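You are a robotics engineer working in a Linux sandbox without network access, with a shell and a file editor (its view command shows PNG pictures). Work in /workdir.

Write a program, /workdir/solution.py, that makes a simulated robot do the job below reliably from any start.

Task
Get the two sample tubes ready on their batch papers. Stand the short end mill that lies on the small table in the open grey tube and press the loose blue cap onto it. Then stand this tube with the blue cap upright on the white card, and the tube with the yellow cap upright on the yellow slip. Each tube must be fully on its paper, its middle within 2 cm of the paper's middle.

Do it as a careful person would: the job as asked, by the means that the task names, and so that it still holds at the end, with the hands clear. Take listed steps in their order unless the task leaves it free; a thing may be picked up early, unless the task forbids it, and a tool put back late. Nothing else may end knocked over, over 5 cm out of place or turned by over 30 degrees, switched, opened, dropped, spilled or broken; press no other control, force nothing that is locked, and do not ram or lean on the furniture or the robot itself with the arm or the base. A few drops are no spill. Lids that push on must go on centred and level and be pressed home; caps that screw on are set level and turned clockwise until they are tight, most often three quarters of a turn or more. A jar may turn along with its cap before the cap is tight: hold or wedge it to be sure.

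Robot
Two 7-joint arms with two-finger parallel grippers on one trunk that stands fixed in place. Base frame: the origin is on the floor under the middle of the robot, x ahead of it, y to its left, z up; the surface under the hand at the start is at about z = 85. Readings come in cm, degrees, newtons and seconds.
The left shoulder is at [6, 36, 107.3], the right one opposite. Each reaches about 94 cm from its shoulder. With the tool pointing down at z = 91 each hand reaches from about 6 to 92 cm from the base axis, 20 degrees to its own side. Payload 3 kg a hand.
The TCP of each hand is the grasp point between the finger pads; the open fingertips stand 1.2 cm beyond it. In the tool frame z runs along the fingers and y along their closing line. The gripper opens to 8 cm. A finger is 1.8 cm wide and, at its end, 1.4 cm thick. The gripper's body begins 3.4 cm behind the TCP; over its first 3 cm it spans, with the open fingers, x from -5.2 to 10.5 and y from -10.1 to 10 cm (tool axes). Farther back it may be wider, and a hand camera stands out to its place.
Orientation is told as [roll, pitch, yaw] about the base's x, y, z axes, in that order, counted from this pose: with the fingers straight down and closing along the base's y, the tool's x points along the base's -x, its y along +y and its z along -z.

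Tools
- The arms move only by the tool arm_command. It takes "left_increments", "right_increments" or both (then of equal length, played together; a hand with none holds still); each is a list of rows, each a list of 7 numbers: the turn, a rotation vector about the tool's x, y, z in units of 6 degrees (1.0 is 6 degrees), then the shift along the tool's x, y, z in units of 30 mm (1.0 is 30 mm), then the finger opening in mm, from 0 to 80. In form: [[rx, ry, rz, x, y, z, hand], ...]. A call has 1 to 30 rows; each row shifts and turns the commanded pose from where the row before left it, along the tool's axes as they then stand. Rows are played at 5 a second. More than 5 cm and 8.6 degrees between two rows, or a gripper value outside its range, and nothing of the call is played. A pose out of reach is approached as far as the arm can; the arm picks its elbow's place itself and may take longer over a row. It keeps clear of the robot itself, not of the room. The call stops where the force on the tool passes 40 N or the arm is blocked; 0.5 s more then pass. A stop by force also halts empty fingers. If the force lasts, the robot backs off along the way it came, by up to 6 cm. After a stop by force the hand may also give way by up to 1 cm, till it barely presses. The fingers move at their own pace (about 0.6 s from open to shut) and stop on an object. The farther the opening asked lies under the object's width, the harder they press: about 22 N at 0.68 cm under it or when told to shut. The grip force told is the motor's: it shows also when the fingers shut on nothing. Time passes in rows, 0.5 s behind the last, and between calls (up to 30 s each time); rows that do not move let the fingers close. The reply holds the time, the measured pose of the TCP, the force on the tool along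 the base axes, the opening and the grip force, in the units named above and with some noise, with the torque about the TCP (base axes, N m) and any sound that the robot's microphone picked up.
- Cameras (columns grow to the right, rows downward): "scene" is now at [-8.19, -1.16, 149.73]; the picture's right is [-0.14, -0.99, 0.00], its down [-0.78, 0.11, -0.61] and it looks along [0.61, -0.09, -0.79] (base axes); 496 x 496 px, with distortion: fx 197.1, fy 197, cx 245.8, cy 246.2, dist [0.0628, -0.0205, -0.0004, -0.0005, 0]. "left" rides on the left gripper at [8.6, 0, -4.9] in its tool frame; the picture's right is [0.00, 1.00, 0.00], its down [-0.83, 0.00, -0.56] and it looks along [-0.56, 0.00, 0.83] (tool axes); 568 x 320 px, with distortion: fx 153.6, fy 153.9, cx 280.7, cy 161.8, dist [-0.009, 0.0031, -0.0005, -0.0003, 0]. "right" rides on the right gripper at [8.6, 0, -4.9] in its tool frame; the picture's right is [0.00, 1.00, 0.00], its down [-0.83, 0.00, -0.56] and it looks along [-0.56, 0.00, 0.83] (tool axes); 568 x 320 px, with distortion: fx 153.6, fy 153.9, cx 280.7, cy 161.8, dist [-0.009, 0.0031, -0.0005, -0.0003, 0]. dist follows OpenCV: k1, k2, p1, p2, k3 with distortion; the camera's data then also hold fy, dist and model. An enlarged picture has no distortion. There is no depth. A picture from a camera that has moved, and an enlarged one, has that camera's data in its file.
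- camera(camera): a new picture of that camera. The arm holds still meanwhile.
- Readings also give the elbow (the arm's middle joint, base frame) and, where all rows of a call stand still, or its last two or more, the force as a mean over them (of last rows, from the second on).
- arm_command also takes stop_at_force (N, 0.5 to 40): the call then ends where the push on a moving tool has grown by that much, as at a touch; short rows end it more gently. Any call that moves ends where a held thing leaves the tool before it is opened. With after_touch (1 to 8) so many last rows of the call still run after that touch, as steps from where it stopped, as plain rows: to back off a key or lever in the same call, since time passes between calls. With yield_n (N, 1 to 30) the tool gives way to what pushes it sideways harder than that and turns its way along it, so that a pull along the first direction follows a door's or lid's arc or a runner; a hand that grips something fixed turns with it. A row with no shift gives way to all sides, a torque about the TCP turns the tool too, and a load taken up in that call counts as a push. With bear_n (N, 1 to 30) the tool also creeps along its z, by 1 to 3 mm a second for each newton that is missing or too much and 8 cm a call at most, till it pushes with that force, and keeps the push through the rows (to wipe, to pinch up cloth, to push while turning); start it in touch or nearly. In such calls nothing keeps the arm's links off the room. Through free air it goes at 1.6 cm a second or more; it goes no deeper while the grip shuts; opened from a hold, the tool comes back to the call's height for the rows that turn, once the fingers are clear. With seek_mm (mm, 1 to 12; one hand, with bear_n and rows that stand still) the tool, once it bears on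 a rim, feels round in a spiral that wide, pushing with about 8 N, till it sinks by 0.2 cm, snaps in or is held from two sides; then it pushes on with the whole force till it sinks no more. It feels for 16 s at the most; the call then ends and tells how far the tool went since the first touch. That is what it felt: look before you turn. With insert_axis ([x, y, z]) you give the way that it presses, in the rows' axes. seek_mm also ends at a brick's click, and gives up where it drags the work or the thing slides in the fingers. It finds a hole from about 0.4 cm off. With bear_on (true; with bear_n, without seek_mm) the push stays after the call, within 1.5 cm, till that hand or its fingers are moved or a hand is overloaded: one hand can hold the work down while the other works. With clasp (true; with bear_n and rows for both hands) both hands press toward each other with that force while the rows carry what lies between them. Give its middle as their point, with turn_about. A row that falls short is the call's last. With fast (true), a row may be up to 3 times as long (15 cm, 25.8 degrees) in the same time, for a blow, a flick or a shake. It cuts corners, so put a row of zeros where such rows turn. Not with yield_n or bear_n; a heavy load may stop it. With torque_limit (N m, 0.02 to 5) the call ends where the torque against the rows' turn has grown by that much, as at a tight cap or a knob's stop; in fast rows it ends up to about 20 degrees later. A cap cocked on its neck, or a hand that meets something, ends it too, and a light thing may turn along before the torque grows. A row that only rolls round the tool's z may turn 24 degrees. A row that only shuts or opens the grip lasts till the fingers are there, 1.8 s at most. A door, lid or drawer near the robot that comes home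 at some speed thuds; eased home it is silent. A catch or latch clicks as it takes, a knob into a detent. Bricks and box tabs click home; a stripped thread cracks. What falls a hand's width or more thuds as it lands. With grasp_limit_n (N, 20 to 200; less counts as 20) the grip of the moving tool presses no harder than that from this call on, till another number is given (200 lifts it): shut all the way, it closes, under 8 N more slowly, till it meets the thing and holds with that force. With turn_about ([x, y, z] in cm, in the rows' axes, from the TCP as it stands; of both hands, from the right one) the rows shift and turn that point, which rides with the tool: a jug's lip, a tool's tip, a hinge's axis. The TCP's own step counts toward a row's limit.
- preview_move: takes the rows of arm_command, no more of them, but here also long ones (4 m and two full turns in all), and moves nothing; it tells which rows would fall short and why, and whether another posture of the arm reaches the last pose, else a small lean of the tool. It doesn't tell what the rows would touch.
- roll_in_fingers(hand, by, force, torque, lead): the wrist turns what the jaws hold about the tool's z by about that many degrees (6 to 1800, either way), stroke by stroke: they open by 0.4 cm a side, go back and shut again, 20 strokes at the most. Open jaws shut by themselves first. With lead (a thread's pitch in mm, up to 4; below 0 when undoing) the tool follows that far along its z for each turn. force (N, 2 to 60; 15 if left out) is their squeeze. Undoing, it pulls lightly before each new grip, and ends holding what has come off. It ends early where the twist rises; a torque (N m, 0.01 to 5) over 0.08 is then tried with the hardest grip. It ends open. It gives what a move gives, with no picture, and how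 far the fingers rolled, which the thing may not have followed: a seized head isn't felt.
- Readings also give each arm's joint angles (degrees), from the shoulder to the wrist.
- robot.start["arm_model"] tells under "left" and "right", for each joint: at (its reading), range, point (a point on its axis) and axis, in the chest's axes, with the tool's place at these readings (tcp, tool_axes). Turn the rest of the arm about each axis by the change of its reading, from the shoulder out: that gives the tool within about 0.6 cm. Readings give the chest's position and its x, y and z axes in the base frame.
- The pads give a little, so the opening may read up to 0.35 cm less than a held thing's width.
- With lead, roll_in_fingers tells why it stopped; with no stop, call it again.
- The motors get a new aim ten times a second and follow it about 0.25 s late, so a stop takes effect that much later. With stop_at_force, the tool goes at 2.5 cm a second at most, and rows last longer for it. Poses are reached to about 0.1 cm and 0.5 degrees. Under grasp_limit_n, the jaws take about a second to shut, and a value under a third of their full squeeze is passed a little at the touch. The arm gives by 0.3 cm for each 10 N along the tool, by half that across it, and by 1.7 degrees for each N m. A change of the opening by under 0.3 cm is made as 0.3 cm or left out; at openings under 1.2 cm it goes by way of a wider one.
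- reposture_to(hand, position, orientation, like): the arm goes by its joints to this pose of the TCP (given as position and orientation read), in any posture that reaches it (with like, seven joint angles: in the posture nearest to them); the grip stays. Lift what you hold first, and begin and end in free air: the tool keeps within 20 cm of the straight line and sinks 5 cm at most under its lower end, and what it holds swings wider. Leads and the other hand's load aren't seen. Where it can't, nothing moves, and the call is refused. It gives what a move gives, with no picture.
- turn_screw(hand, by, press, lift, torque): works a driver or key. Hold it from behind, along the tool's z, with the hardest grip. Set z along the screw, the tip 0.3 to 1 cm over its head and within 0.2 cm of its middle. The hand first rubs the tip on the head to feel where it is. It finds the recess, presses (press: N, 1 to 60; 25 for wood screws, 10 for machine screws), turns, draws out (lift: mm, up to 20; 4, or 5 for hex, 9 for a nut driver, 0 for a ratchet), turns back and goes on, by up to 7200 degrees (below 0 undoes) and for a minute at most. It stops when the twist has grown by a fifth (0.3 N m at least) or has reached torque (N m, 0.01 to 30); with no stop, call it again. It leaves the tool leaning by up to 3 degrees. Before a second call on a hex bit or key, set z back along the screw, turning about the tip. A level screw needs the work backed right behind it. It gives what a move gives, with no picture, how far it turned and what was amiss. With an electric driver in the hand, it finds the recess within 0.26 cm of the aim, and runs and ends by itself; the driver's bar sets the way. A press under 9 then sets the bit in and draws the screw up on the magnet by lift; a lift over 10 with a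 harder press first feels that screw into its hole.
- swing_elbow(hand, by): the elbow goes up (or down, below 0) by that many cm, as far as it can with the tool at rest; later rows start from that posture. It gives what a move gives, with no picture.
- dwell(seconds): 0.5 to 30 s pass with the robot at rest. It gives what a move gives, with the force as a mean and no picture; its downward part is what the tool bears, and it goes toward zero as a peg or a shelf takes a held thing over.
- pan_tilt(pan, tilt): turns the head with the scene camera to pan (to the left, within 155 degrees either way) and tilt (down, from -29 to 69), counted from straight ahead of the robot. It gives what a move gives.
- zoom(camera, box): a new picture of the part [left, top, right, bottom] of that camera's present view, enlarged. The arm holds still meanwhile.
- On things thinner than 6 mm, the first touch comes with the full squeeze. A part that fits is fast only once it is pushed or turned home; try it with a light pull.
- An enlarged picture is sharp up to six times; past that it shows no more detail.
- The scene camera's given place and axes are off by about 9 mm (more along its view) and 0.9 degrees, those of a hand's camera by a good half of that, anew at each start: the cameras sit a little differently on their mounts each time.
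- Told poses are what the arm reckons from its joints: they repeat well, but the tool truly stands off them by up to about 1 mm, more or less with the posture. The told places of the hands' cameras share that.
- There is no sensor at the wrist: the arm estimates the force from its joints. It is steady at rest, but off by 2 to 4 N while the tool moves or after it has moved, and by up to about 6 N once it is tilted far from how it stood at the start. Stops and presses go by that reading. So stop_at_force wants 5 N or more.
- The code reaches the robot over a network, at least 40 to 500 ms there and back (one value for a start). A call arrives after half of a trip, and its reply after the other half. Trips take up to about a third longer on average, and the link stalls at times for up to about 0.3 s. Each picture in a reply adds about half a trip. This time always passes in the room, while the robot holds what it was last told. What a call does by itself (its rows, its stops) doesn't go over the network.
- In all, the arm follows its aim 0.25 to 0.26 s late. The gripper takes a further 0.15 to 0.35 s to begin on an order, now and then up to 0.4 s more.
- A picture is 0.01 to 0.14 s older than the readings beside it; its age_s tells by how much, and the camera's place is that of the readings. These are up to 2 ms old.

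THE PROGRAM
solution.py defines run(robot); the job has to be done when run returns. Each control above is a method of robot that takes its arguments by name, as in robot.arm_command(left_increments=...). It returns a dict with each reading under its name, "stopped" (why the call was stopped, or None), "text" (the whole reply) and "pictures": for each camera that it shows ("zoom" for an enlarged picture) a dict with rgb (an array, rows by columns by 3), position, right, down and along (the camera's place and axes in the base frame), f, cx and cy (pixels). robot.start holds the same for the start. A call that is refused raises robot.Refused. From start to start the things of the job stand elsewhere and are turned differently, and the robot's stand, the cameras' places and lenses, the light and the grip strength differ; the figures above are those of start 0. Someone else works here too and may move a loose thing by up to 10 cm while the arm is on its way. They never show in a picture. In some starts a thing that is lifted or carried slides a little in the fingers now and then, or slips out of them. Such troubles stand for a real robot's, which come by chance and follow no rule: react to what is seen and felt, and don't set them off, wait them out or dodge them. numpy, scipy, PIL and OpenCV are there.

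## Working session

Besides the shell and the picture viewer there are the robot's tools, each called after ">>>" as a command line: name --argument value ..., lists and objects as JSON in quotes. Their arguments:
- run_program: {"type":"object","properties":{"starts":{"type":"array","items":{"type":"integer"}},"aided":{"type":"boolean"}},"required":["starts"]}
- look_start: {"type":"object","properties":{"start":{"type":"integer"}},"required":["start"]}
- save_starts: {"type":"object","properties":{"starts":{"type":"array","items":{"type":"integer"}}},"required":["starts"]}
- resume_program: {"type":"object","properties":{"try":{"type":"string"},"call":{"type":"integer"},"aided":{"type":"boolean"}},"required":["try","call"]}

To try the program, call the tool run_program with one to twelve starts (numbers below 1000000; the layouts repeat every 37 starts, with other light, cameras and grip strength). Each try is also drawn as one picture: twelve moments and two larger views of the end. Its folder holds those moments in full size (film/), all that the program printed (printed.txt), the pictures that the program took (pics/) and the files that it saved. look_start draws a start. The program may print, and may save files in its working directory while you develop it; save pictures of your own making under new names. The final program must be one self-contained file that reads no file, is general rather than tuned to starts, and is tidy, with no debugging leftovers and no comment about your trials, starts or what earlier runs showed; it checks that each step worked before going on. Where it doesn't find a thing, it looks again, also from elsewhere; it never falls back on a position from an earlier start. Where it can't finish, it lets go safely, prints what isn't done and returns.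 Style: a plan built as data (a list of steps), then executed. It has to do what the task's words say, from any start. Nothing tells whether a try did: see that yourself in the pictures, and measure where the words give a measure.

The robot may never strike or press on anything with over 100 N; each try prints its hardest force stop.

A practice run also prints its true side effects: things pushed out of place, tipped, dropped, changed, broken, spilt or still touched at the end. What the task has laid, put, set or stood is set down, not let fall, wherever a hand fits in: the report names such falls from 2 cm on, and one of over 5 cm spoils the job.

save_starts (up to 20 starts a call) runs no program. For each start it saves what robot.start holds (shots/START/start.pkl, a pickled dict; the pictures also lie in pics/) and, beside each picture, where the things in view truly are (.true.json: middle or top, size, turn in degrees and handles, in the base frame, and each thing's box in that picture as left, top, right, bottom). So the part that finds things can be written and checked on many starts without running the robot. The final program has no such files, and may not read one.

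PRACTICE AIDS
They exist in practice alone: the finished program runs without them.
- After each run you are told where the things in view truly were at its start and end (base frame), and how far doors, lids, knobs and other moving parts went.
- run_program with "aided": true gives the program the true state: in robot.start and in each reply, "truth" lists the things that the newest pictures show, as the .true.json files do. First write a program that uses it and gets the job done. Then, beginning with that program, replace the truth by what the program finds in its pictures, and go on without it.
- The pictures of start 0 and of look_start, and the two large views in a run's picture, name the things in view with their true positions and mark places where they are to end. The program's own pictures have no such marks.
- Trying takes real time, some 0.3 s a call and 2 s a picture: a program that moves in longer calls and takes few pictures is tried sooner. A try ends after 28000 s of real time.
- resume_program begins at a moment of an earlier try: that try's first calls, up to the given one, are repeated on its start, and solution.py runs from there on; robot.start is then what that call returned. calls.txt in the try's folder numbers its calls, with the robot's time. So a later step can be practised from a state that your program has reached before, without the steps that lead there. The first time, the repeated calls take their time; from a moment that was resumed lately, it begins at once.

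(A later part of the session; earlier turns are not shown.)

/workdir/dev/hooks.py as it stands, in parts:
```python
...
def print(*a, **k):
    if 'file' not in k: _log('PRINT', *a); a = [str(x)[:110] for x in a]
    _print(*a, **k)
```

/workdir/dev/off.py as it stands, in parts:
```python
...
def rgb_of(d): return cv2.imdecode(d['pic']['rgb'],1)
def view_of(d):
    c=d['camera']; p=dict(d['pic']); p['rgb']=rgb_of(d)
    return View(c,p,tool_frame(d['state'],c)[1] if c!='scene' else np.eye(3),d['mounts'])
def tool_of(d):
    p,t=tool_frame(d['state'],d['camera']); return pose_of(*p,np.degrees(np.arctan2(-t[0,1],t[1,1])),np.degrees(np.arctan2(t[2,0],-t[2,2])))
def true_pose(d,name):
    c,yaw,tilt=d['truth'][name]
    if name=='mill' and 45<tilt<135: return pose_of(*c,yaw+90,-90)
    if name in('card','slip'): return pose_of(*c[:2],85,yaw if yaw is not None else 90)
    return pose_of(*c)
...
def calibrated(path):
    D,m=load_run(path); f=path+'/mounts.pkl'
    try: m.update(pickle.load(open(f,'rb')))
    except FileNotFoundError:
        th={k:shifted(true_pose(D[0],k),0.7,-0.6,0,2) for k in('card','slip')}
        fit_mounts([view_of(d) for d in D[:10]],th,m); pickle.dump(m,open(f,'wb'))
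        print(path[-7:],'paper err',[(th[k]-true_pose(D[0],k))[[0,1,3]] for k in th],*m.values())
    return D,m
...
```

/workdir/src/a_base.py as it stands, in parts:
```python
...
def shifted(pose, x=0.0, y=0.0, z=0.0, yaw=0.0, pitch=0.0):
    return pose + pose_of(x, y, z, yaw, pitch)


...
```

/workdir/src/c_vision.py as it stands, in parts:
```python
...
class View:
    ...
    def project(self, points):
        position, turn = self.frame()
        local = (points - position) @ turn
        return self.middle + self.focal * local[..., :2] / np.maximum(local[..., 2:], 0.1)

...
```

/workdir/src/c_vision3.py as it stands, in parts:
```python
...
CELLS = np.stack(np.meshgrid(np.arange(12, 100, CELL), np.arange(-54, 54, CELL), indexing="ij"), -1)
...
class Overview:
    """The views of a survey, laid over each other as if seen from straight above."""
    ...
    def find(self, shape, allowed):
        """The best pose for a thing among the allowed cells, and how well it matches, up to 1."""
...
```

```bash
cd /workdir && cat src/d_plan.py
```

```text
# ---------------------------------------------------------------- choosing grasps, paths and spots

LIFT = 2.5
LEAST_GAP = 1.2
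LOW_GRIP = TABLE + FINGERTIP + 0.07
TUBE_GRIP = 2.65
MILL_HOLD = Hold(np.array([0.5 - MILL_LENGTH / 2, 0, LOW_GRIP - TABLE - MILL_RADIUS]), -90.0)
RESTING = {hand: pose_of(40, 35 * side, TABLE + 35) for hand, side in SIDE.items()}


@dataclass
class Way:
    """One way to take a thing with one hand and bring it somewhere."""
    cost: float
    hand: str
    hold: Hold
    grasp: np.ndarray
    release: np.ndarray


@lru_cache
def hand_points(opening):
    """Points that fill the fingers, the gripper's body, its camera and the wrist."""
    finger = block((-1, 1), (opening / 2, opening / 2 + 2.4), (-3.4, FINGERTIP), 1.6)
    return np.vstack([finger, finger * [1, -1, 1],
                      block((-5.2, 3.5), (-10.2, 10.2), (-10.5, -3.4), 2.2),
                      block((3.5, 10.5), (-2.5, 2.5), (-8.0, -3.4), 2.4),
                      block((-6.5, 6.5), (-12.0, 12.0), (-32.0, -10.5), 3.3)])


def gaps(points, obstacles, shifts=((0.0, 0.0),)):
    """For each level shift of the points, how clear they are of the obstacles."""
    low = points[points[:, 2] < obstacles[:, 3].max() + 2]
    moved = low[None, :, None, :2] + np.asarray(shifts)[:, None, None]
    beside = np.linalg.norm(moved - obstacles[:, :2], axis=-1) - obstacles[:, 2]
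    above = 2 * (low[:, None, 2] - obstacles[:, 3])
    return np.maximum(beside, above).min(axis=(1, 2), initial=4.0)


def bearing(hand, place):
    return np.degrees(np.arctan2(place[1] - 36 * SIDE[hand], place[0] - 6))


def strain(hand, pose):
    """How near the pose is to the limits of the arm; infinite beyond them."""
    along = axes(pose)[:, 2]
    wrist = pose[:3] - 20.7 * along
    reach = wrist - [6, 36 * SIDE[hand], 107.3]
    span = np.hypot(reach @ along, np.linalg.norm(np.cross(reach, along)) - 8.8)
    twist = SIDE[hand] * (pose[3] - bearing(hand, wrist))
    within = -195 < twist < (135 if lies(pose) else 100) and -225 <= SIDE[hand] * pose[3] <= 120
    across = -SIDE[hand] * pose[1]
    if not (within and 26 < span < 70 and abs(wrist[1]) < 50 and across < 20):
        return np.inf
    return (max(0, span - 60) + max(0, 35 - span) + max(0, across - 8)) / 5 + abs(twist + 30) / 200


def awkwardness(hand, pose, opening, obstacles):
    """The cost of having the hand at a pose; infinite where it can't be or would touch something."""
    cost = strain(hand, pose)
    if np.isinf(cost):
        return cost
    gap = gaps(placed(hand_points(opening), pose), obstacles)[0]
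    return cost + 4 / gap - 1 if gap >= LEAST_GAP else np.inf


def best_first(ways):
    return sorted((way for way in ways if np.isfinite(way.cost)), key=lambda way: way.cost)


def raising_ways(lying, goal, hold, opening, around_start, around_goal):
    """Ways to take a lying thing by its top and bring it upright, with the hand on its side."""
    for hand, side in SIDE.items():
        for turns in (-360, 0, 360):
            grasp = hold.tool(lying, wrapped(lying[3]) + turns)
            cost = awkwardness(hand, grasp, opening, around_start)
            for swing in (60, 75, 90, 105, 120) if np.isfinite(cost) else ():
                release = hold.tool(goal, side * swing)
                total = cost + awkwardness(hand, release, opening, around_goal) + abs(swing - 85) / 50
                yield Way(total, hand, hold, grasp, release)


def fill_ways(things):
    goal = pose_of(*things["tube"][:2], RIM + 1.6 - MILL_LENGTH / 2)
    obstacles = posts(things, ["mill"]), posts(things, ["mill", "tube"])
    return best_first(raising_ways(things["mill"], goal, MILL_HOLD, 3.0, *obstacles))


def handiest_end(things):
    """The mill is held by its flutes, to stand on its shank, unless no hand can get at them."""
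    mill, fixed = things["mill"], posts(things, ["mill", "tube", "yellow"])
    costs = [awkwardness(hand, MILL_HOLD.tool(mill, wrapped(mill[3]) + turns), 3.0, fixed)
             for hand in SIDE for turns in (-360, 0, 360)]
    return mill if np.isfinite(min(costs)) else end_for_end(mill)


def cap_ways(things):
    hold = Hold(np.array([0, 0, LOW_GRIP - TABLE - CAP_HEIGHT / 2]), 0.0)
    goal = shifted(things["tube"], z=CAP_ON_TUBE)
    around_cap, around_tube = posts(things, ["cap"]), posts(things, ["cap", "tube"])
    ways = []
    for hand, side in SIDE.items():
        yaws = side * np.arange(-180.0, 91.0, 15.0)
        ends = [[(awkwardness(hand, hold.tool(pose, yaw), 5.0, obstacles), yaw) for yaw in yaws]
                for pose, obstacles in ((things["cap"], around_cap), (goal, around_tube))]
        press_cost, press_yaw = min(ends[1])
        ways += [Way(cost + press_cost, hand, hold, hold.tool(things["cap"], yaw), hold.tool(goal, press_yaw))
                 for cost, yaw in ends[0]]
    return best_first(ways)


def carry_ways(things, name, spot):
    tube, goal, obstacles = things[name], pose_of(*spot[:2], TABLE + TUBE_HEIGHT / 2), posts(things, [name])
    ways = []
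    for (hand, side), lean in product(SIDE.items(), (0, -20, 20, -35)):
        hold = Hold.between(pose_of(0, 0, TUBE_GRIP, 0, lean), pose_of(0, 0, 0))
        for yaw in side * np.arange(-180.0, 91.0, 15.0):
            grasp, release = hold.tool(tube, yaw), hold.tool(goal, yaw)
            if np.isfinite(strain(hand, shifted(grasp, z=7)) + strain(hand, shifted(release, z=7))):
                cost = awkwardness(hand, grasp, 5.0, obstacles) + awkwardness(hand, release, 5.0, obstacles)
                ways.append(Way(cost + abs(lean) / 12, hand, hold, grasp, release))
    return best_first(ways)


def table_grid(things):
    places = CELLS[::12, ::12].reshape(-1, 2)
    return places[inside(places, things["table"], TABLE_DEPTH, TABLE_WIDTH) > 8]


def free_spots(things, name, towards):
    """Other bare places for a tube, off the papers, the nearest to its way towards a place first."""
    grid, obstacles = table_grid(things), posts(things)
    room = (np.linalg.norm(grid[:, None] - obstacles[:, :2], axis=-1) - obstacles[:, 2]).min(axis=1)
    for paper in PAPERS:
        room = np.minimum(room, 1.5 - inside(grid, things[paper], PAPER_LENGTH, PAPER_WIDTH))
    return sorted(grid[room > 5.5], key=lambda spot: apart(spot, things[name]) + 1.2 * apart(spot, towards))


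def standing_at(things, name, spot):
    return {**things, name: pose_of(*spot[:2], TABLE + TUBE_HEIGHT / 2)}


def low_path(things, name, hold, start, end):
    """A path at the start's height that takes a held tube round the other things, or else over them."""
    load = placed(block((-1.3, 1.3), (-1.3, 1.3), (-4.7, 4.7), 2.0), hold.thing(start))
    points, obstacles = np.vstack([placed(hand_points(2.8), start), load]), posts(things, [name])
    least = min(3.0, gaps(points, obstacles, [(0, 0), (end - start)[:2]]).min() - 0.2)
    detours = sorted(table_grid(things), key=lambda place: apart(start, place) + apart(place, end))
    for place in [(start + end)[:2] / 2, *detours]:
        via = pose_of(*place, *start[2:])
        track = np.vstack([np.linspace(start, via, 20), np.linspace(via, end, 20)])
        if gaps(points, obstacles, (track - start)[:, :2]).min() >= least:
            return [via, end]
    return [at_height(start, HIGH), at_height(end, HIGH), end]


def workable(things):
    """Whether the hands have room for what is still to be put in and on the grey tube."""
    return all(ways(things) for name, ways in (("mill", fill_ways), ("cap", cap_ways)) if name in things)


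def room_making_move(things):
    """Which tube to set aside, and where, so that the hands get room."""
    for name, towards in (("tube", things["table"]), ("yellow", things["slip"])):
        if name == "yellow" and not workable({key: things[key] for key in things if key != name}):
            break
        for spot in free_spots(things, name, towards):
            if workable(standing_at(things, name, spot)) and carry_ways(things, name, spot):
                return name, spot
    return yellow_aside(things, [things[name] for name in ("mill", "cap", "tube") if name in things])


def yellow_aside(things, busy):
    spots = free_spots(things, "yellow", things["slip"])
    for spot in sorted(spots, key=lambda spot: -min(20, *(apart(spot, pose) for pose in busy))):
        if carry_ways(things, "yellow", spot):
            return "yellow", spot
    raise Setback("there is no room for the hands")


def delivery_move(things, name, paper):
    """Which tube to take where next, for this one to get onto its paper."""
    goal = things[paper]
    if name == "tube" and apart(things["yellow"], goal) < 6:
        return yellow_aside(things, [goal, things[name]])
    if carry_ways(things, name, goal):
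        return name, goal, paper
    for spot in free_spots(things, name, goal):
        if carry_ways(things, name, spot) and carry_ways(standing_at(things, name, spot), name, goal):
            return name, spot
    raise Setback(f"no hand can bring the {name} to its paper")
```

```bash
cd /workdir && cat src/e_job.py
```

```text
# ---------------------------------------------------------------- the work

GRIP_WIDTH = {"mill": (0.6, 1.15), "cap": (2.85, 3.45), "tube": (2.4, 3.35), "yellow": (2.4, 3.35)}
LEAST_SUPPORT = 0.25
SURVEY_POSTS = ((0, 28, 90), (-10, 24, 60), (6, 24, 120))
CAP_TRIES = sorted(((0.09 * (a + b / 2), 0.078 * b) for a, b in product(range(-3, 4), repeat=2)),
                   key=lambda miss: np.hypot(miss[0], 1.2 * miss[1]))[:25]


class Job:
    """What is known of the table, and the skills that change it."""

    def __init__(self, robot):
        self.arms, self.eyes = Arms(robot), Eyes(robot)
        self.things = {}
        self.mouth = None
        self.filled = self.pressed = self.calibrated = False
        self.way_back = None

    # ---- looking

    def view(self, camera, points):
        return self.eyes.view(camera, points, self.arms.reply)

    def shape(self, name):
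        return "capped" if name == "tube" and self.mouth == "cap" else name

    def table_views(self, attempt):
        """Each hand and the head look at each half of the table, from other posts at each attempt."""
        (x, y), margin = (self.things["table"][:2], 2) if self.calibrated else ((55, 0), 11)
        ahead, out, turn = SURVEY_POSTS[attempt % len(SURVEY_POSTS)]
        self.arms.travel({hand: pose_of(min(x, 57) + ahead, y + side * out, TABLE + 32, -side * turn)
                          for hand, side in SIDE.items()})
        views = []
        for hand, side in SIDE.items():
            reach = TABLE_DEPTH / 2 + margin, TABLE_WIDTH / 2 + margin
            half = np.array(list(product((x - reach[0], x + reach[0]), (y - 7 * side, y + reach[1] * side), (TABLE, RIM))))
            views += [self.view(hand, half), self.view("scene", half)]
        return views

    def require(self, *names):
        for name in names:
            if name not in self.things:
                raise Setback(f"the {name} is nowhere to be seen")

    def calibrate(self, attempt):
        """Each hand looks at a paper from several sides, which tells how the cameras sit."""
        views = self.table_views(attempt)
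        self.things = find_things([view for view in views if view.camera in SIDE], PAPERS)
        self.require(*PAPERS)
        papers = dict(zip(SIDE, sorted(PAPERS, key=lambda name: -self.things[name][1])))
        for twist, height in ((-150, 20), (-60, 14), (30, 20)):
            self.arms.travel({hand: pose_of(*self.things[name][:2], TABLE + height, SIDE[hand] * twist)
                              for hand, name in papers.items()})
            views += [self.view(hand, extent(name, self.things[name], 2.0)) for hand, name in papers.items()]
        fit_mounts(views, self.things, self.eyes.mounts)
        self.calibrated = True

    def survey(self, attempt):
        if not self.calibrated:
            self.calibrate(attempt)
        views = self.table_views(attempt)
        self.things = things = find_things(views, (*PAPERS, "pad", "stamp", "cup", "yellow", "tube", "cap", "mill"))
        self.require(*PAPERS, "yellow", "tube")
        self.mouth = content(views, things["tube"])
        if self.mouth == "cap":
            things.pop("cap", None)
        else:
            self.filled, self.pressed = self.mouth == "mill", False
            self.require("cap")
        if self.filled:
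            things.pop("mill", None)
        else:
            self.require("mill")
        for name in things.keys() & PARTS.keys():
            things[name], _ = fit_pose(views, self.shape(name), things[name], on_table(name, things[name], 0.5))
        if not self.filled:
            things["mill"] = flutes_on_top(views, things["mill"])
            things["mill"] = handiest_end(things)

    def examine(self, hand, name, reach=1.2):
        """Measures from close by where a thing is, and makes sure that it hasn't been moved."""
        shape, expected = self.shape(name), self.things[name]
        view = self.view(hand, extent(shape, expected, reach + 0.3))
        pose, support = fit_pose([view], shape, expected, on_table(shape, expected, reach))
        if support < LEAST_SUPPORT or apart(pose, expected) > reach:
            raise Setback(f"the {name} is not where it was")
        self.things[name] = pose
        return view

    def examine_from_two_sides(self, hand, name, pose):
        """A quarter turn between two looks shows the error that turns with the camera, and removes it."""
        turned = shifted(pose, yaw=90 * SIDE[hand] * (-1 if SIDE[hand] * pose[3] > -30 else 1))
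        views, places = [], []
        for post in (turned, pose):
            self.arms.travel({hand: post})
            views.append(self.examine(hand, name))
            places.append(self.things[name][:2])
        first, second = (view.carrier[:2, :2] for view in views)
        self.things[name][:2] -= second @ np.linalg.solve(second - first, places[1] - places[0])
        return views

    def examine_mill(self, hand):
        """Its outline hardly shows a shift along the mill, so its whole length is looked for first."""
        mill = self.things["mill"]
        overview = Overview([self.view(hand, extent("mill", mill, 4.0))])
        found, match = overview.find("mill", np.linalg.norm(CELLS - mill[:2], axis=-1) < 5)
        if match < 0.2 or apart(found, mill) > 1.5:
            raise Setback("the mill is not where it was")
        self.examine(hand, "mill", 0.7)

    def check_hold(self, hand, name, hold):
        """Makes sure that the thing is still in the fingers; returns how it sits there now."""
        least, most = GRIP_WIDTH[name]
        if not least < self.arms.width(hand) < most:
            raise Setback(f"the {name} is not in the fingers")
        shape, tool = self.shape(name), self.arms.measured(hand)
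        view = self.view(hand, extent(shape, hold.thing(tool), 1.5))
        pose, support = fit_pose([view], shape, hold.thing(tool), in_fingers(tool, hold.thing(tool)))
        if support < LEAST_SUPPORT:
            raise Setback(f"the {name} sits askew in the fingers")
        seen = Hold.between(tool, pose)
        if abs(seen.pitch - hold.pitch) > 4:
            return Hold(seen.offset * [1, 0, 1], seen.pitch)
        slide = (pose - hold.thing(tool))[:3] @ axes(pose)[:, 2]
        return Hold.between(tool, shifted(hold.thing(tool), *slide * axes(pose)[:, 2])) if slide > 0.2 else hold

    # ---- taking and letting go

    def choose(self, ways):
        """The first of the ways that its arm can follow, with the other arm out of the way."""
        for way in best_first(way for hand in SIDE for way in [w for w in ways if w.hand == hand][:4]):
            self.arms.travel({OTHER[way.hand]: RESTING[OTHER[way.hand]]})
            above = [at_height(way.grasp, CLEAR), *self.transfer(way.hand, at_height(way.release, HIGH))]
            if self.arms.can_follow(way.hand, [*self.arms.route(way.hand, way.grasp), *above, way.release]):
                return way
        return None

    @staticmethod
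    def transfer(hand, goal):
        """The hand turns while it still points down, and tips onto its side only at the goal."""
        if not lies(goal):
            return [goal]
        return [pose_of(*goal[:3], SIDE[hand] * min(SIDE[hand] * goal[3], 50)), goal]

    def take(self, way, name, opening):
        hand, arms = way.hand, self.arms
        above = at_height(way.grasp, CLEAR)
        if name == "cap":
            self.examine_from_two_sides(hand, name, above)
        else:
            arms.travel({hand: above})
            self.examine_mill(hand) if name == "mill" else self.examine(hand, name)
        arms.opening[hand] = opening
        grasp = self.grasp_now(way, name)
        arms.move(hand, at_height(grasp, CLEAR))
        if arms.feel(hand, shifted(grasp, z=1.0)):
            raise Setback(f"the fingers met something on their way to the {name}")
        self.examine(hand, name, 0.7)
        if name != "cap":
            grasp = self.grasp_now(way, name)
        if grasp[2] < LOW_GRIP + 0.1:
            arms.move(hand, shifted(grasp, z=0.5))
            if not arms.feel(hand, shifted(grasp, z=-0.8), force=5.0, step=0.15):
                raise Setback("the fingers did not find the table")
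            grasp = at_height(grasp, arms.measured(hand)[2] + LOW_GRIP - TABLE - FINGERTIP)
        arms.move(hand, grasp, step=0.5)
        arms.grip(hand, 0.0)
        hold = Hold(way.hold.offset + [1, 0, 0] * (axes(grasp).T @ (grasp - arms.measured(hand))[:3]), way.hold.pitch)
        self.way_back = hand, [grasp]
        self.bring(hand, shifted(grasp, z=LIFT), step=0.8)
        return self.check_hold(hand, name, hold)

    def grasp_now(self, way, name):
        thing = self.things[name]
        return way.hold.tool(thing, way.grasp[3] + (wrapped(thing[3] - way.grasp[3]) if lies(thing) else 0))

    def bring(self, hand, *path, step=2.5):
        self.arms.move(hand, *path, step=step)
        self.way_back[1].extend(path)

    def let_go(self, hand, opening):
        self.arms.grip(hand, opening)
        self.way_back = None

    def withdraw(self, hand):
        here = self.arms.pose[hand]
        if lies(here):
            self.arms.move(hand, at_height(here, HIGH), self.transfer(hand, at_height(here, HIGH + 2))[0], step=2.0)
        elif here[2] < CLEAR - 0.5:
            self.arms.move(hand, at_height(here, CLEAR), step=2.0)
        self.arms.opening[hand] = 8.0

    def stand_back(self):
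        """Puts down what is held where it was taken, and lifts the hands clear."""
        if self.way_back:
            hand, (grasp, *path) = self.way_back
            if self.arms.width(hand) > 0.5:
                self.arms.move(hand, *reversed(path), shifted(grasp, z=LIFT), step=2.5)
                self.arms.feel(hand, grasp, step=0.3)
            self.let_go(hand, self.arms.width(hand) + 2.2)
        for hand in SIDE:
            self.withdraw(hand)

    # ---- the steps

    def carry(self, name, spot, paper=None):
        """Takes a standing tube to a spot, low over the table, and sets it down there."""
        way = self.choose(carry_ways(self.things, name, spot))
        if not way:
            raise Setback(f"no arm can carry the {name}")
        hand, arms, yaw = way.hand, self.arms, way.grasp[3]
        hold = self.take(way, name, 5.0)
        goal = pose_of(*spot[:2], TABLE + TUBE_HEIGHT / 2)
        start, end = (hold.tool(shifted(pose, z=LIFT), yaw) for pose in (self.things[name], goal))
        self.bring(hand, start, *low_path(self.things, name, hold, start, end))
        hold = self.check_hold(hand, name, hold)
        if paper:
            self.examine(hand, paper)
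            goal[:2] = self.things[paper][:2]
        self.bring(hand, hold.tool(shifted(goal, z=1.0), yaw), step=1.0)
        if not arms.feel(hand, hold.tool(shifted(goal, z=-1.0), yaw), force=6.0, step=0.25):
            raise Setback(f"the {name} did not meet the table")
        self.let_go(hand, 5.0)
        self.withdraw(hand)

    def fill(self):
        way = workable(self.things) and self.choose(fill_ways(self.things))
        if not way:
            return self.carry(*room_making_move(self.things))
        hand, arms = way.hand, self.arms
        hold = self.take(way, "mill", 3.0)
        turned, tipped = self.transfer(hand, at_height(way.release, HIGH))
        self.bring(hand, at_height(arms.pose[hand], CLEAR - 1), at_height(turned, CLEAR - 1), turned)
        self.examine(hand, "tube")
        self.bring(hand, tipped)
        upright = self.check_hold(hand, "mill", hold).tool(self.things["tube"], tipped[3])
        self.bring(hand, at_height(upright, HIGH), step=1.0)
        if arms.feel(hand, at_height(upright, RIM + 1.1)):
            raise Setback("the mill did not go into the tube")
        self.let_go(hand, 3.0)
        self.withdraw(hand)

    def close_tube(self):
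        if self.mouth == "cap":
            return self.press_cap()
        way = workable(self.things) and self.choose(cap_ways(self.things))
        if not way:
            return self.carry(*room_making_move(self.things))
        hand, arms = way.hand, self.arms
        hold = self.take(way, "cap", 5.0)
        above = shifted(way.release, z=4.5)
        self.bring(hand, at_height(arms.pose[hand], above[2]), above)
        if content(self.examine_from_two_sides(hand, "tube", above), self.things["tube"]) != "mill":
            raise Setback("the mill is not in the tube")
        hold = self.check_hold(hand, "cap", hold)
        seat = self.find_seat(hand, hold.tool(shifted(self.things["tube"], z=CAP_ON_TUBE), above[3]))
        self.pressed = self.press(hand, seat)
        self.let_go(hand, 5.0)
        self.withdraw(hand)

    def find_seat(self, hand, seat):
        """Lowers the cap gently at places round the seat till it slides over the rim."""
        self.arms.move(hand, shifted(seat, z=2.0), step=1.0)
        for miss in CAP_TRIES:
            aim = shifted(seat, *axes(seat)[:2, :2] @ miss)
            self.arms.move(hand, shifted(aim, z=1.6), step=0.5)
            if not self.arms.feel(hand, shifted(aim, z=0.45), force=5.0, step=0.12):
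                return aim
        raise Setback("the cap did not go over the rim")

    def press(self, hand, seat):
        """Presses down harder and harder; tells whether the cap snapped home."""
        snapped, unloaded = False, self.arms.push(hand)
        for depth in np.arange(0.2, 2.0, 0.2):
            self.arms.move(hand, shifted(seat, z=-depth), step=0.2)
            snapped = "snap" in self.arms.reply["text"]
            if snapped or self.arms.push(hand) - unloaded > 28:
                break
        self.arms.move(hand, at_height(seat, self.arms.measured(hand)[2]), step=0.2)
        return snapped

    def press_cap(self):
        """Presses with the shut fingertips on a cap that sits on the tube but wasn't heard to snap."""
        seat = at_height(self.things["tube"], RIM + CAP_ROOF + FINGERTIP)
        poses = [(hand, shifted(seat, yaw=yaw)) for hand in SIDE for yaw in (-90, -45, 0, 45, 90)]
        hand, seat = min(poses, key=lambda option: strain(*option))
        self.arms.travel({OTHER[hand]: RESTING[OTHER[hand]]})
        self.examine_from_two_sides(hand, "tube", shifted(seat, z=4.0))
        seat[:2] = self.things["tube"][:2]
        self.arms.grip(hand, 0.0)
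        self.arms.move(hand, shifted(seat, z=2.0), step=1.0)
        self.arms.feel(hand, shifted(seat, z=-0.5), force=5.0, step=0.12)
        self.pressed = self.press(hand, self.arms.measured(hand)) or self.arms.measured(hand)[2] < seat[2] + 0.15
        self.withdraw(hand)

    def deliver(self, name, paper):
        self.carry(*delivery_move(self.things, name, paper))

    def is_filled(self):
        return self.filled

    def is_capped(self):
        return self.pressed

    def stands_on(self, name, paper):
        return not lies(self.things[name]) and apart(self.things[name], self.things[paper]) < 1.2


# ---------------------------------------------------------------- the plan

@dataclass
class Step:
    aim: str
    is_done: Callable
    advance: Callable


def build_plan(job):
    return [
        Step("stand the end mill in the grey tube", job.is_filled, job.fill),
        Step("press the blue cap onto the grey tube", job.is_capped, job.close_tube),
        Step("stand the blue-capped tube on the white card",
             partial(job.stands_on, "tube", "card"), partial(job.deliver, "tube", "card")),
        Step("stand the yellow-capped tube on the yellow slip",
             partial(job.stands_on, "yellow", "slip"), partial(job.deliver, "yellow", "slip")),
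    ]


def run(robot):
    """Surveys the table before each move and works on the first step that it doesn't show as done."""
    job = Job(robot)
    plan = build_plan(job)
    pending, failures_in_a_row = plan, 0
    for rounds_left in reversed(range(30)):
        try:
            job.stand_back()
            job.survey(failures_in_a_row)
            pending = [step for step in plan if not step.is_done()]
            if not pending or rounds_left < 2 or failures_in_a_row > 6:
                break
            pending[0].advance()
            failures_in_a_row = 0
        except (Setback, robot.Refused) as trouble:
            print(f"setback: {trouble}")
            failures_in_a_row += 1
            if failures_in_a_row > 8:
                break
    print("not done: " + "; ".join(step.aim for step in pending) if pending else "all steps done")
```

```bash
cd /workdir && cat dev/hooks.py dev/watch.py dev/off.py dev/sum.py dev/sq dev/build.py dev/t7.py dev/t10.py; ls runs | tail -40; du -sh runs; df -h . | tail -1
```

```text
# ================= development hooks
import pickle as _pickle, sys as _sys, traceback as _tb, time as _time
np.set_printoptions(precision=2, suppress=True, linewidth=220)
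_LOG = open('log.txt', 'w')
_DATA = []
_STATE = {'truth': {}, 'n': 0, 't': 0}
def _log(*a):
    print(f"[{_STATE['n']:3d} {_STATE['t']:6.1f}]", *a, file=_LOG, flush=True)
def _note_truth(reply):
    items = reply.get('truth') or []
    T = _STATE['truth']
    caps = [t for t in items if t['name'] == 'tube cap']
    tubes = [t for t in items if t['name'] == 'short tool tube']
    for t in items:
        k = {'short sample mill': 'mill', 'batch card': 'card', 'spent batch slip': 'slip', 'rubber stamp': 'stamp', 'ink pad': 'pad', 'sample cup': 'cup', 'tube': 'floor'}.get(t['name'])
        if k: T[k] = t
    if 'cap' not in T and len(caps) == 2 and len(tubes) == 2:
        caps.sort(key=lambda t: t['centre'][2]); T['cap'], T['ycap'] = caps
        tubes.sort(key=lambda t: apart(t['centre'], T['ycap']['centre'])); T['yellow'], T['tube'] = tubes
    elif 'cap' in T:
        for t in tubes:
            k = 'tube' if any(i['name'] == 'tube' for i in items) and np.linalg.norm(np.subtract(t['centre'], T['floor']['top'])) < 4.5 else 'yellow'
            if k == 'yellow' and not any(i['name'] == 'tube' for i in items) and len(tubes) == 1 and apart(t['centre'], T['tube']['centre']) < apart(t['centre'], T['yellow']['centre']): k = 'tube'
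            T[k] = t
        for t in caps:
            T['ycap' if np.linalg.norm(np.subtract(t['centre'], T['yellow']['centre'])) < 4.6 else 'cap'] = t
def _true(name):
    t = _STATE['truth'].get(name)
    return None if t is None else (np.array(t['centre']), t.get('yaw'), t.get('tilt'))
_SEEN = {}
def _moved():
    out = []
    for k in ('mill', 'tube', 'cap', 'yellow', 'card', 'slip', 'stamp', 'cup', 'pad'):
        t = _true(k)
        if t is None: continue
        if k in _SEEN and (np.linalg.norm(t[0] - _SEEN[k][0]) > 0.12 or t[2] != _SEEN[k][2]):
            out.append(f'{k}{t[0]}t{t[2]}'); _SEEN[k] = t
        _SEEN.setdefault(k, t)
    return ' '.join(out)
class _Spy:
    def __init__(self, robot):
        self._r = robot; self.start = robot.start; self.Refused = robot.Refused
    def __getattr__(self, name):
        def call(**kw):
            reply = getattr(self._r, name)(**kw)
            _STATE['n'] += 1; _STATE['t'] = reply.get('t', _STATE['t']); _note_truth(reply)
            if name == 'arm_command':
                _STATE['last'] = {k: v for k, v in reply.items() if k not in ('pictures', 'truth', 'text')}
                extra = [l[:130] for l in reply['text'].split('\n') if not l.startswith(('left_', 'right_', 't:', 'chest', 'head')) and 'joints allow' not in l]
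                for h in SIDE:
                    if h + '_increments' in kw:
                        _log('  ', _where(), h[0], np.array(reply[h + '_position']), np.round(reply[h + '_orientation']), 'F', reply[h + '_contact_force'], 'w', reply[h + '_width'], reply[h + '_grip_force'], 'e%.0f' % reply[h + '_elbow'][1], extra or '', _moved())
            if name == 'swing_elbow': _log('SWING', kw['hand'], reply[kw['hand'] + '_elbow'], reply[kw['hand'] + '_position'], reply['stopped'] or '')
            if name == 'preview_move' and 'short' in reply['text']: _log('PREVIEW', reply['text'][:200])
            if name == 'zoom':
                p = dict(reply['pictures']['zoom']); p['rgb'] = cv2.imencode('.png', p['rgb'])[1]
                _DATA.append(dict(n=_STATE['n'], name=_where(), camera=kw['camera'], pic=p, truth={k: _true(k) for k in _STATE['truth'] if k != 'floor'},
                                  state=_STATE['last']))
            return reply
        return call
def _where():
    f = _sys._getframe(); out = []
    while f:
        if isinstance(f.f_locals.get('self'), Job) and f.f_code.co_name not in ('view', '<listcomp>', 'bring', 'wrapper'):
            out.append(f.f_code.co_name + (':' + f.f_locals['name'] if isinstance(f.f_locals.get('name'), str) and not out else ''))
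        f = f.f_back
    return '/'.join(reversed(out))
_run = run
def run(robot):
    _note_truth(robot.start)
    try:
        _run(_Spy(robot))
    except Exception:
        _log(_tb.format_exc()); _print(_tb.format_exc()[-300:])
    finally:
        _pickle.dump(_DATA, open('data.pkl', 'wb'))
_print = print
def print(*a, **k):
    if 'file' not in k: _log('PRINT', *a); a = [str(x)[:110] for x in a]
    _print(*a, **k)

def _err(name, pose, tool=None):
    t = _true(name)
    if t is None: return ''
    e = pose[:3] - t[0]
    return f"err {e if tool is None else axes(tool).T @ e} tilt {t[2]}"
_fit = fit_pose
def fit_pose(views, shape, pose, freedoms):
    p, s = _fit(views, shape, pose, freedoms)
    w = _where()
    if 'survey' not in w: _log('FIT', w.split('/')[-1], f'sup {s:.2f} moved', p - pose, _err({'capped': 'tube'}.get(shape, shape), p))
    return p, s
_find = Overview.find
_M = {}
def _find2(self, shape, allowed):
    p, s = _find(self, shape, allowed); _M[shape] = (p, s)
    if 'survey' not in _where(): _log('FIND', shape, p, round(float(s), 2), _err(shape, p))
    return p, s
Overview.find = _find2
_survey = Job.survey
def _survey2(job, attempt):
    try: _survey(job, attempt)
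    finally:
        _log('SURVEY', job.mouth, ' '.join(f"{k}{job.things.get(k, p)[[0, 1, 3]].round(1)}{s:.2f}" + ('' if k not in job.things or _true(k) is None or apart(job.things[k], _true(k)[0]) < 0.6 else '!!') for k, (p, s) in _M.items()))
Job.survey = _survey2
_two = Job.examine_from_two_sides
def _two2(job, hand, name, pose):
    r = _two(job, hand, name, pose); _log('TWO', name, _err(name, job.things[name], pose)); return r
Job.examine_from_two_sides = _two2
import sys,glob,pickle,time; sys.path.insert(0,'dev')
from data import grid as montage
exec(''.join(open(f).read() for f in sorted(glob.glob('src/*.py'))))
np.set_printoptions(precision=2,suppress=True,linewidth=200)
def load_run(path):
    D=pickle.load(open(path+'/data.pkl','rb')); mounts={c:np.zeros(6) for c in('scene','left','right')}
    for d in D: d['mounts']=mounts
    return D,mounts
def rgb_of(d): return cv2.imdecode(d['pic']['rgb'],1)
def view_of(d):
    c=d['camera']; p=dict(d['pic']); p['rgb']=rgb_of(d)
    return View(c,p,tool_frame(d['state'],c)[1] if c!='scene' else np.eye(3),d['mounts'])
def tool_of(d):
    p,t=tool_frame(d['state'],d['camera']); return pose_of(*p,np.degrees(np.arctan2(-t[0,1],t[1,1])),np.degrees(np.arctan2(t[2,0],-t[2,2])))
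def true_pose(d,name):
    c,yaw,tilt=d['truth'][name]
    if name=='mill' and 45<tilt<135: return pose_of(*c,yaw+90,-90)
    if name in('card','slip'): return pose_of(*c[:2],85,yaw if yaw is not None else 90)
    return pose_of(*c)
def is_capped(d): return apart(d['truth']['cap'][0],d['truth']['tube'][0])<0.5 and d['name'].startswith(('deliver','survey'))
def calibrated(path):
    D,m=load_run(path); f=path+'/mounts.pkl'
    try: m.update(pickle.load(open(f,'rb')))
    except FileNotFoundError:
        th={k:shifted(true_pose(D[0],k),0.7,-0.6,0,2) for k in('card','slip')}
        fit_mounts([view_of(d) for d in D[:10]],th,m); pickle.dump(m,open(f,'wb'))
        print(path[-7:],'paper err',[(th[k]-true_pose(D[0],k))[[0,1,3]] for k in th],*m.values())
    return D,m
def draw(d,shape,pose,im=None,col=(255,0,0)):
    im=rgb_of(d).copy() if im is None else im; v=view_of(d); l=Outline.of(v,shape,pose)
    for u in v.project(placed(l.points,pose)): cv2.circle(im,(int(round(u[0]*16)),int(round(u[1]*16))),12,col,-1,cv2.LINE_AA,4)
    return im
RUNS=sorted(glob.glob('runs/010_*'))
import sys,glob,re
for r in sorted(glob.glob(f'runs/{sys.argv[1]}_*')):
    L=open(r+'/log.txt').read().split('\n'); T='\n'.join(L)
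    el=max(abs(int(x)) for x in re.findall(r' e(-?\d+) ',T))
    sup={}
    for k,s in re.findall(r'FIT (\S+) sup ([\d.]+)',T): sup[k]=min(sup.get(k,1),float(s))
    lo=min(sup.items(),key=lambda a:a[1]) if sup else None
    tries=sum('find_seat' in l and 'stopped in row' in l for l in L)
    fm=re.findall(r'FIND mill.*\] ([\d.]+)',T)
    print(r[9:],'elb',el,'minsup',lo,'capmiss',tries,'millmatch',[x[:4] for x in fm],'surveys',T.count('SURVEY'),'!!' if '!!' in T else '', 'PREV' if 'PREVIEW' in T else '')
#!/bin/bash
sed 's/  */ /g; s/; the commanded pose.*["'"'"']\]/]/; s/the force on the tool changed by as much as was asked/touch/; s/\[ /[/g; s/ \]/]/g; s/stopped in row/row/; s/ (\(left\|right\) hand)//' | cut -c1-${1:-210}
import sys,glob
mode=sys.argv[1]
s=''.join(open(f).read() for f in sorted(glob.glob('/workdir/src/*.py')))
if mode!='final': s+=open('/workdir/dev/hooks.py').read()
if mode=='aided': s+=open('/workdir/dev/aided.py').read()
if mode=='dev': s+=open('/workdir/dev/watch.py').read()
open('/workdir/solution.py','w').write(s); compile(s,'solution.py','exec'); print(len(s.split('\n')),'lines')
exec(open('dev/off.py').read())
from collections import defaultdict
rng=np.random.default_rng(0); R=defaultdict(list); bad=[]
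for r in RUNS:
    D,m=calibrated(r); prev=None
    for d in D:
        last=d['name'].split('/')[-1]
        if not last.startswith(('examine:','check_hold:')): prev=None; continue
        name=last.split(':')[1]; shape='capped' if name=='tube' and is_capped(d) else name
        tp=true_pose(d,name); tool=tool_of(d); v=view_of(d)
        if last.startswith('check'):
            if name=='mill': tp=pose_of(*tp[:3],tool[3],tool[4]-90)
            else: tp[3]=tool[3]
            fr=in_fingers(tool,tp); key='held '+shape
        else:
            fr=on_table(shape,tp,1.3); key=f"{shape} z{'hi' if tool[2]>102 else 'mid' if tool[2]>97.5 else 'lo'}"+(' wcap' if d['name'].startswith('close') and name=='tube' else '')
        p0=tp+rng.uniform(-.5,.5,len(fr))@np.array(fr)
        p,s=fit_pose([v],shape,p0,fr); e=np.r_[axes(pose_of(0,0,0,tool[3],tool[4] if 'held' in key else 0)).T@(p-tp)[:3],(p-tp)[3:]]
        R[key].append(np.r_[e,s])
        if np.abs(e[:3]).max()>0.35 or s<0.3 or abs(e[4])>4: bad.append((r[-2:],d['n'],key,e,s,draw(d,shape,p)))
        if 'two_sides' in d['name']:
            if prev is not None and prev[0]==name:
                A,B=axes(prev[2])[:2,:2],axes(tool)[:2,:2]; b=np.linalg.solve(B-A,p[:2]-prev[1][:2]); q=p.copy(); q[:2]-=B@b
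                R['two '+shape].append(np.r_[axes(tool).T@(q-tp)[:3],b,s])
            prev=(name,p,tool)
for k in sorted(R):
    a=np.array(R[k]); print(f'{k:16s}',len(a),'mean',a.mean(0)[:5],'sd',a.std(0)[:5],'supp min/med',a[:,5].min().round(2),np.median(a[:,5]).round(2))
print(len(bad))
for b in bad[:12]: print(*b[:4],round(b[4],2))
if bad: montage([b[-1] for b in bad[:12]],4,'dev/m.png',0.75)
exec(open('dev/off.py').read())
def surveys(D):
    S=[d for d in D if d['name'].endswith('survey/table_views')]
    return [S[i:i+4] for i in range(0,len(S),4)]
res={}; t0=time.time(); find=Overview.find
def spy(self,shape,allowed):
    p,s=find(self,shape,allowed); last[shape]=s; return p,s
Overview.find=spy
for r in RUNS[int(sys.argv[1])::2]:
    D,m=calibrated(r)
    for S in surveys(D):
        last={}; V=[view_of(d) for d in S]; d=S[-1]
        capped=apart(d['truth']['cap'][0],d['truth']['tube'][0])<0.5; filled=apart(d['truth']['mill'][0],d['truth']['tube'][0])<1
        th=find_things(V,('card','slip','pad','stamp','cup','yellow','tube','cap','mill'))
        c=content(V,th['tube'])
        if c!=('cap' if capped else 'mill' if filled else None): print(r,d['n'],'content',c)
        for k,s in last.items():
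            if k=='table': res.setdefault((k,True),[]).append((s,0)); continue
            present={'cap':not capped,'mill':not filled}.get(k,True); e=apart(th[k],d['truth'][k][0]) if k in th else 99
            if present and e>1: print(r,d['n'],k,th.get(k),round(s,2),d['truth'][k])
            res.setdefault((k,present),[]).append((s,e))
for k,a in sorted(res.items()):
    a=np.array(a); print(k,len(a),'score',np.percentile(a[:,0],[0,10,50,100]),*(('err',np.percentile(a[:,1],[50,100])) if k[1] else ''))
print(time.time()-t0)
007_start10
007_start13
007_start16
007_start19
007_start3
007_start4
007_start5
007_start7
007_start8
007_start9
008_start0
008_start4
009_start0
009_start4
010_start1
010_start10
010_start13
010_start16
010_start18
010_start2
010_start3
010_start4
010_start5
010_start6
010_start7
010_start9
011_start1
011_start4
012_start0
012_start10
012_start11
012_start12
012_start13
012_start14
012_start15
012_start17
012_start18
012_start19
012_start2
012_start8
1.4G	runs
/dev/vda        252G  2.8G   79G   4% /
```

```bash
cd /workdir && sed -i "s#^RUNS=.*#import os\nRUNS=sorted(sum((glob.glob(f'runs/{k}_*') for k in os.environ.get('R','010').split(',')),[]))#" dev/off.py && cat > dev/t16.py <<'E'
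exec(open('dev/off.py').read())
def surveys(D):
    S=[d for d in D if d['name'].endswith('survey/table_views')]
    return [S[i:i+4] for i in range(0,len(S),4)]
D,m=calibrated('runs/012_start18')
SS=surveys(D)
ims=[]
for S in SS:
    V=[view_of(d) for d in S]; ov=Overview(V); tp=true_pose(S[-1],'yellow')
    p,s=ov.find('yellow',np.linalg.norm(CELLS-tp[:2],axis=-1)<2)
    print(S[0]['n'],tp[:3],S[-1]['truth']['yellow'][2],p[:2],round(s,2),[tool_of(d)[[0,1,3]] for d in S[::2]])
    if s<0.33 and len(ims)<4:
        for d,v in zip(S,V):
            im=rgb_of(d)[...,::-1].copy(); u=v.project(shifted(tp,z=4.5)[:3]); cv2.circle(im,tuple(int(x) for x in u),18,(0,0,255),1); ims.append(im[...,::-1])
montage(ims,2,'dev/m.png',1)
E
python3 dev/t16.py; cat dev/data.py
```

```text
start18 paper err [array([0.01, 0.04, 0.18]), array([-0.09, -0.  ,  0.26])] [ 2.74  0.52 -0.87 -0.16  0.32 -0.12] [ 0.58 -0.01  0.05  0.35 -0.13 -0.47] [ 1.07 -0.26 -0.71  0.53  0.06 -0.39]
24 [25.8 15.1 89.7] 0 [26. 15.] 0.26 [array([ 49.99,  27.47, -90.2 ]), array([ 49.96, -28.55,  90.1 ])]
31 [25.8 15.1 89.7] 0 [25.75 15.  ] 0.58 [array([ 39.81,  23.73, -59.8 ]), array([ 39.73, -24.3 ,  59.9 ])]
69 [25.8 15.1 89.7] 0 [25.5  14.75] 0.26 [array([ 49.65,  27.96, -90.  ]), array([ 49.68, -28.01,  89.8 ])]
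75 [25.8 15.1 89.7] 0 [25.75 15.  ] 0.58 [array([ 39.68,  24.03, -60.1 ]), array([ 39.72, -24.01,  60.2 ])]
121 [25.8 15.1 89.7] 0 [26. 15.] 0.26 [array([ 49.77,  27.93, -89.9 ]), array([ 49.79, -28.04,  89.9 ])]
126 [25.8 15.1 89.7] 0 [25.75 15.  ] 0.58 [array([ 39.76,  24.01, -59.8 ]), array([ 39.78, -24.02,  59.9 ])]
152 [25.8 15.1 89.7] 0 [26. 15.] 0.26 [array([ 49.74,  28.01, -89.8 ]), array([ 49.67, -28.17,  90.2 ])]
157 [25.8 15.1 89.7] 0 [25.75 15.  ] 0.58 [array([ 39.75,  23.97, -60.  ]), array([ 39.74, -24.12,  60.1 ])]
186 [25.8 15.1 89.7] 0 [26. 15.] 0.26 [array([ 49.75,  28.02, -89.9 ]), array([ 49.82, -28.03,  90.1 ])]
191 [25.8 15.1 89.7] 0 [25.75 15.  ] 0.58 [array([ 39.77,  23.8 , -59.9 ]), array([ 39.83, -24.28,  60.2 ])]
219 [25.8 15.1 89.7] 0 [26. 15.] 0.26 [array([ 49.76,  27.96, -90.2 ]), array([ 49.72, -28.13,  90.3 ])]
224 [25.8 15.1 89.7] 0 [25.75 15.  ] 0.58 [array([ 39.74,  23.77, -60.  ]), array([ 39.78, -24.29,  60.  ])]
256 [25.8 15.1 89.7] 0 [25.75 15.  ] 0.6 [array([  55.82,   24.11, -119.9 ]), array([ 55.75, -24.  , 120.1 ])]
284 [65.5 20.2 89.7] 0 [65.5  20.25] 0.47 [array([ 49.71,  28.01, -90.1 ]), array([ 49.75, -27.99,  89.8 ])]
312 [65.5 20.2 89.7] 0 [65.5  20.25] 0.46 [array([ 49.79,  28.  , -90.1 ]), array([ 49.69, -28.08,  90.  ])]
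339 [65.5 20.2 89.7] 0 [65.25 20.  ] 0.47 [array([ 49.72,  28.  , -89.8 ]), array([ 49.77, -27.93,  89.9 ])]
367 [65.5 20.2 89.7] 0 [65.5  20.25] 0.47 [array([ 49.7 ,  27.76, -89.9 ]), array([ 49.87, -28.2 ,  90.1 ])]
395 [65.5 20.2 89.7] 0 [65.25 20.  ] 0.47 [array([ 49.7 ,  27.69, -90.2 ]), array([ 49.71, -28.23,  90.1 ])]
423 [65.5 20.2 89.7] 0 [65.5  20.25] 0.47 [array([ 49.79,  28.04, -90.1 ]), array([ 49.83, -27.97,  89.7 ])]
451 [65.5 20.2 89.7] 0 [65.25 20.  ] 0.47 [array([ 49.79,  28.01, -89.9 ]), array([ 49.86, -28.12,  90.3 ])]
479 [65.5 20.2 89.7] 0 [65.5  20.25] 0.47 [array([ 49.77,  27.78, -89.9 ]), array([ 49.81, -28.18,  89.9 ])]
507 [65.5 20.2 89.7] 0 [65.5  20.25] 0.46 [array([ 49.71,  27.76, -89.8 ]), array([ 49.82, -28.3 ,  90.1 ])]
534 [65.5 20.2 89.7] 0 [65.25 20.  ] 0.47 [array([ 49.75,  27.75, -90.2 ]), array([ 49.79, -28.25,  90.1 ])]
539 [65.5 20.2 89.7] 0 [65.25 20.  ] 0.52 [array([ 39.77,  23.99, -60.  ]), array([ 39.78, -23.97,  59.7 ])]
545 [65.5 20.2 89.7] 0 [65.5  20.25] 0.47 [array([  55.73,   24.  , -120.  ]), array([ 55.71, -23.95, 120.  ])]
550 [65.5 20.2 89.7] 0 [65.5  20.25] 0.46 [array([ 49.67,  27.97, -89.9 ]), array([ 49.76, -27.95,  89.9 ])]
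555 [65.5 20.2 89.7] 0 [65.25 20.25] 0.51 [array([ 39.74,  24.  , -60.1 ]), array([ 39.77, -24.02,  60.2 ])]
561 [65.5 20.2 89.7] 0 [65.5 20. ] 0.47 [array([  55.72,   23.98, -120.  ]), array([ 55.72, -24.03, 120.  ])]
566 [65.5 20.2 89.7] 0 [65.25 20.  ] 0.46 [array([ 49.67,  27.97, -90.  ]), array([ 49.7 , -27.98,  90.  ])]
571 [65.5 20.2 89.7] 0 [65.25 20.  ] 0.51 [array([ 39.78,  23.74, -60.  ]), array([ 39.8 , -24.22,  60.  ])]
import pickle,cv2,numpy as np,glob
def load(path):
    D=pickle.load(open(path,'rb'))
    for d in D: d['pic']['rgb']=cv2.imdecode(d['pic']['rgb'],1)
    return D
def truths(D):
    T={}
    for d in D:
        for t in d['truth'] or []:
            n=t['name']; c=t.get('centre',t.get('top'))
            k={'short sample mill':'mill','tube':'tube','batch card':'card','spent batch slip':'slip','rubber stamp':'stamp','ink pad':'pad','sample cup':'cup'}.get(n)
            if n=='tube cap': k='cap' if c[2]<88 else 'yellow'
            if k: T[k]=np.array(c)
    return T
def grid(ims,cols,out,scale=1):
    ims=[cv2.resize(i,None,fx=scale,fy=scale,interpolation=cv2.INTER_AREA if scale<1 else cv2.INTER_CUBIC) for i in ims]
    ims=[np.dstack([i]*3) if i.ndim==2 else i for i in ims]
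    h=max(i.shape[0] for i in ims);w=max(i.shape[1] for i in ims)
    o=np.zeros(((len(ims)+cols-1)//cols*h,cols*w,3),np.uint8)
    for k,i in enumerate(ims): o[k//cols*h:k//cols*h+i.shape[0],k%cols*w:k%cols*w+i.shape[1]]=i
    cv2.imwrite(out,o[:,:,::-1])
```

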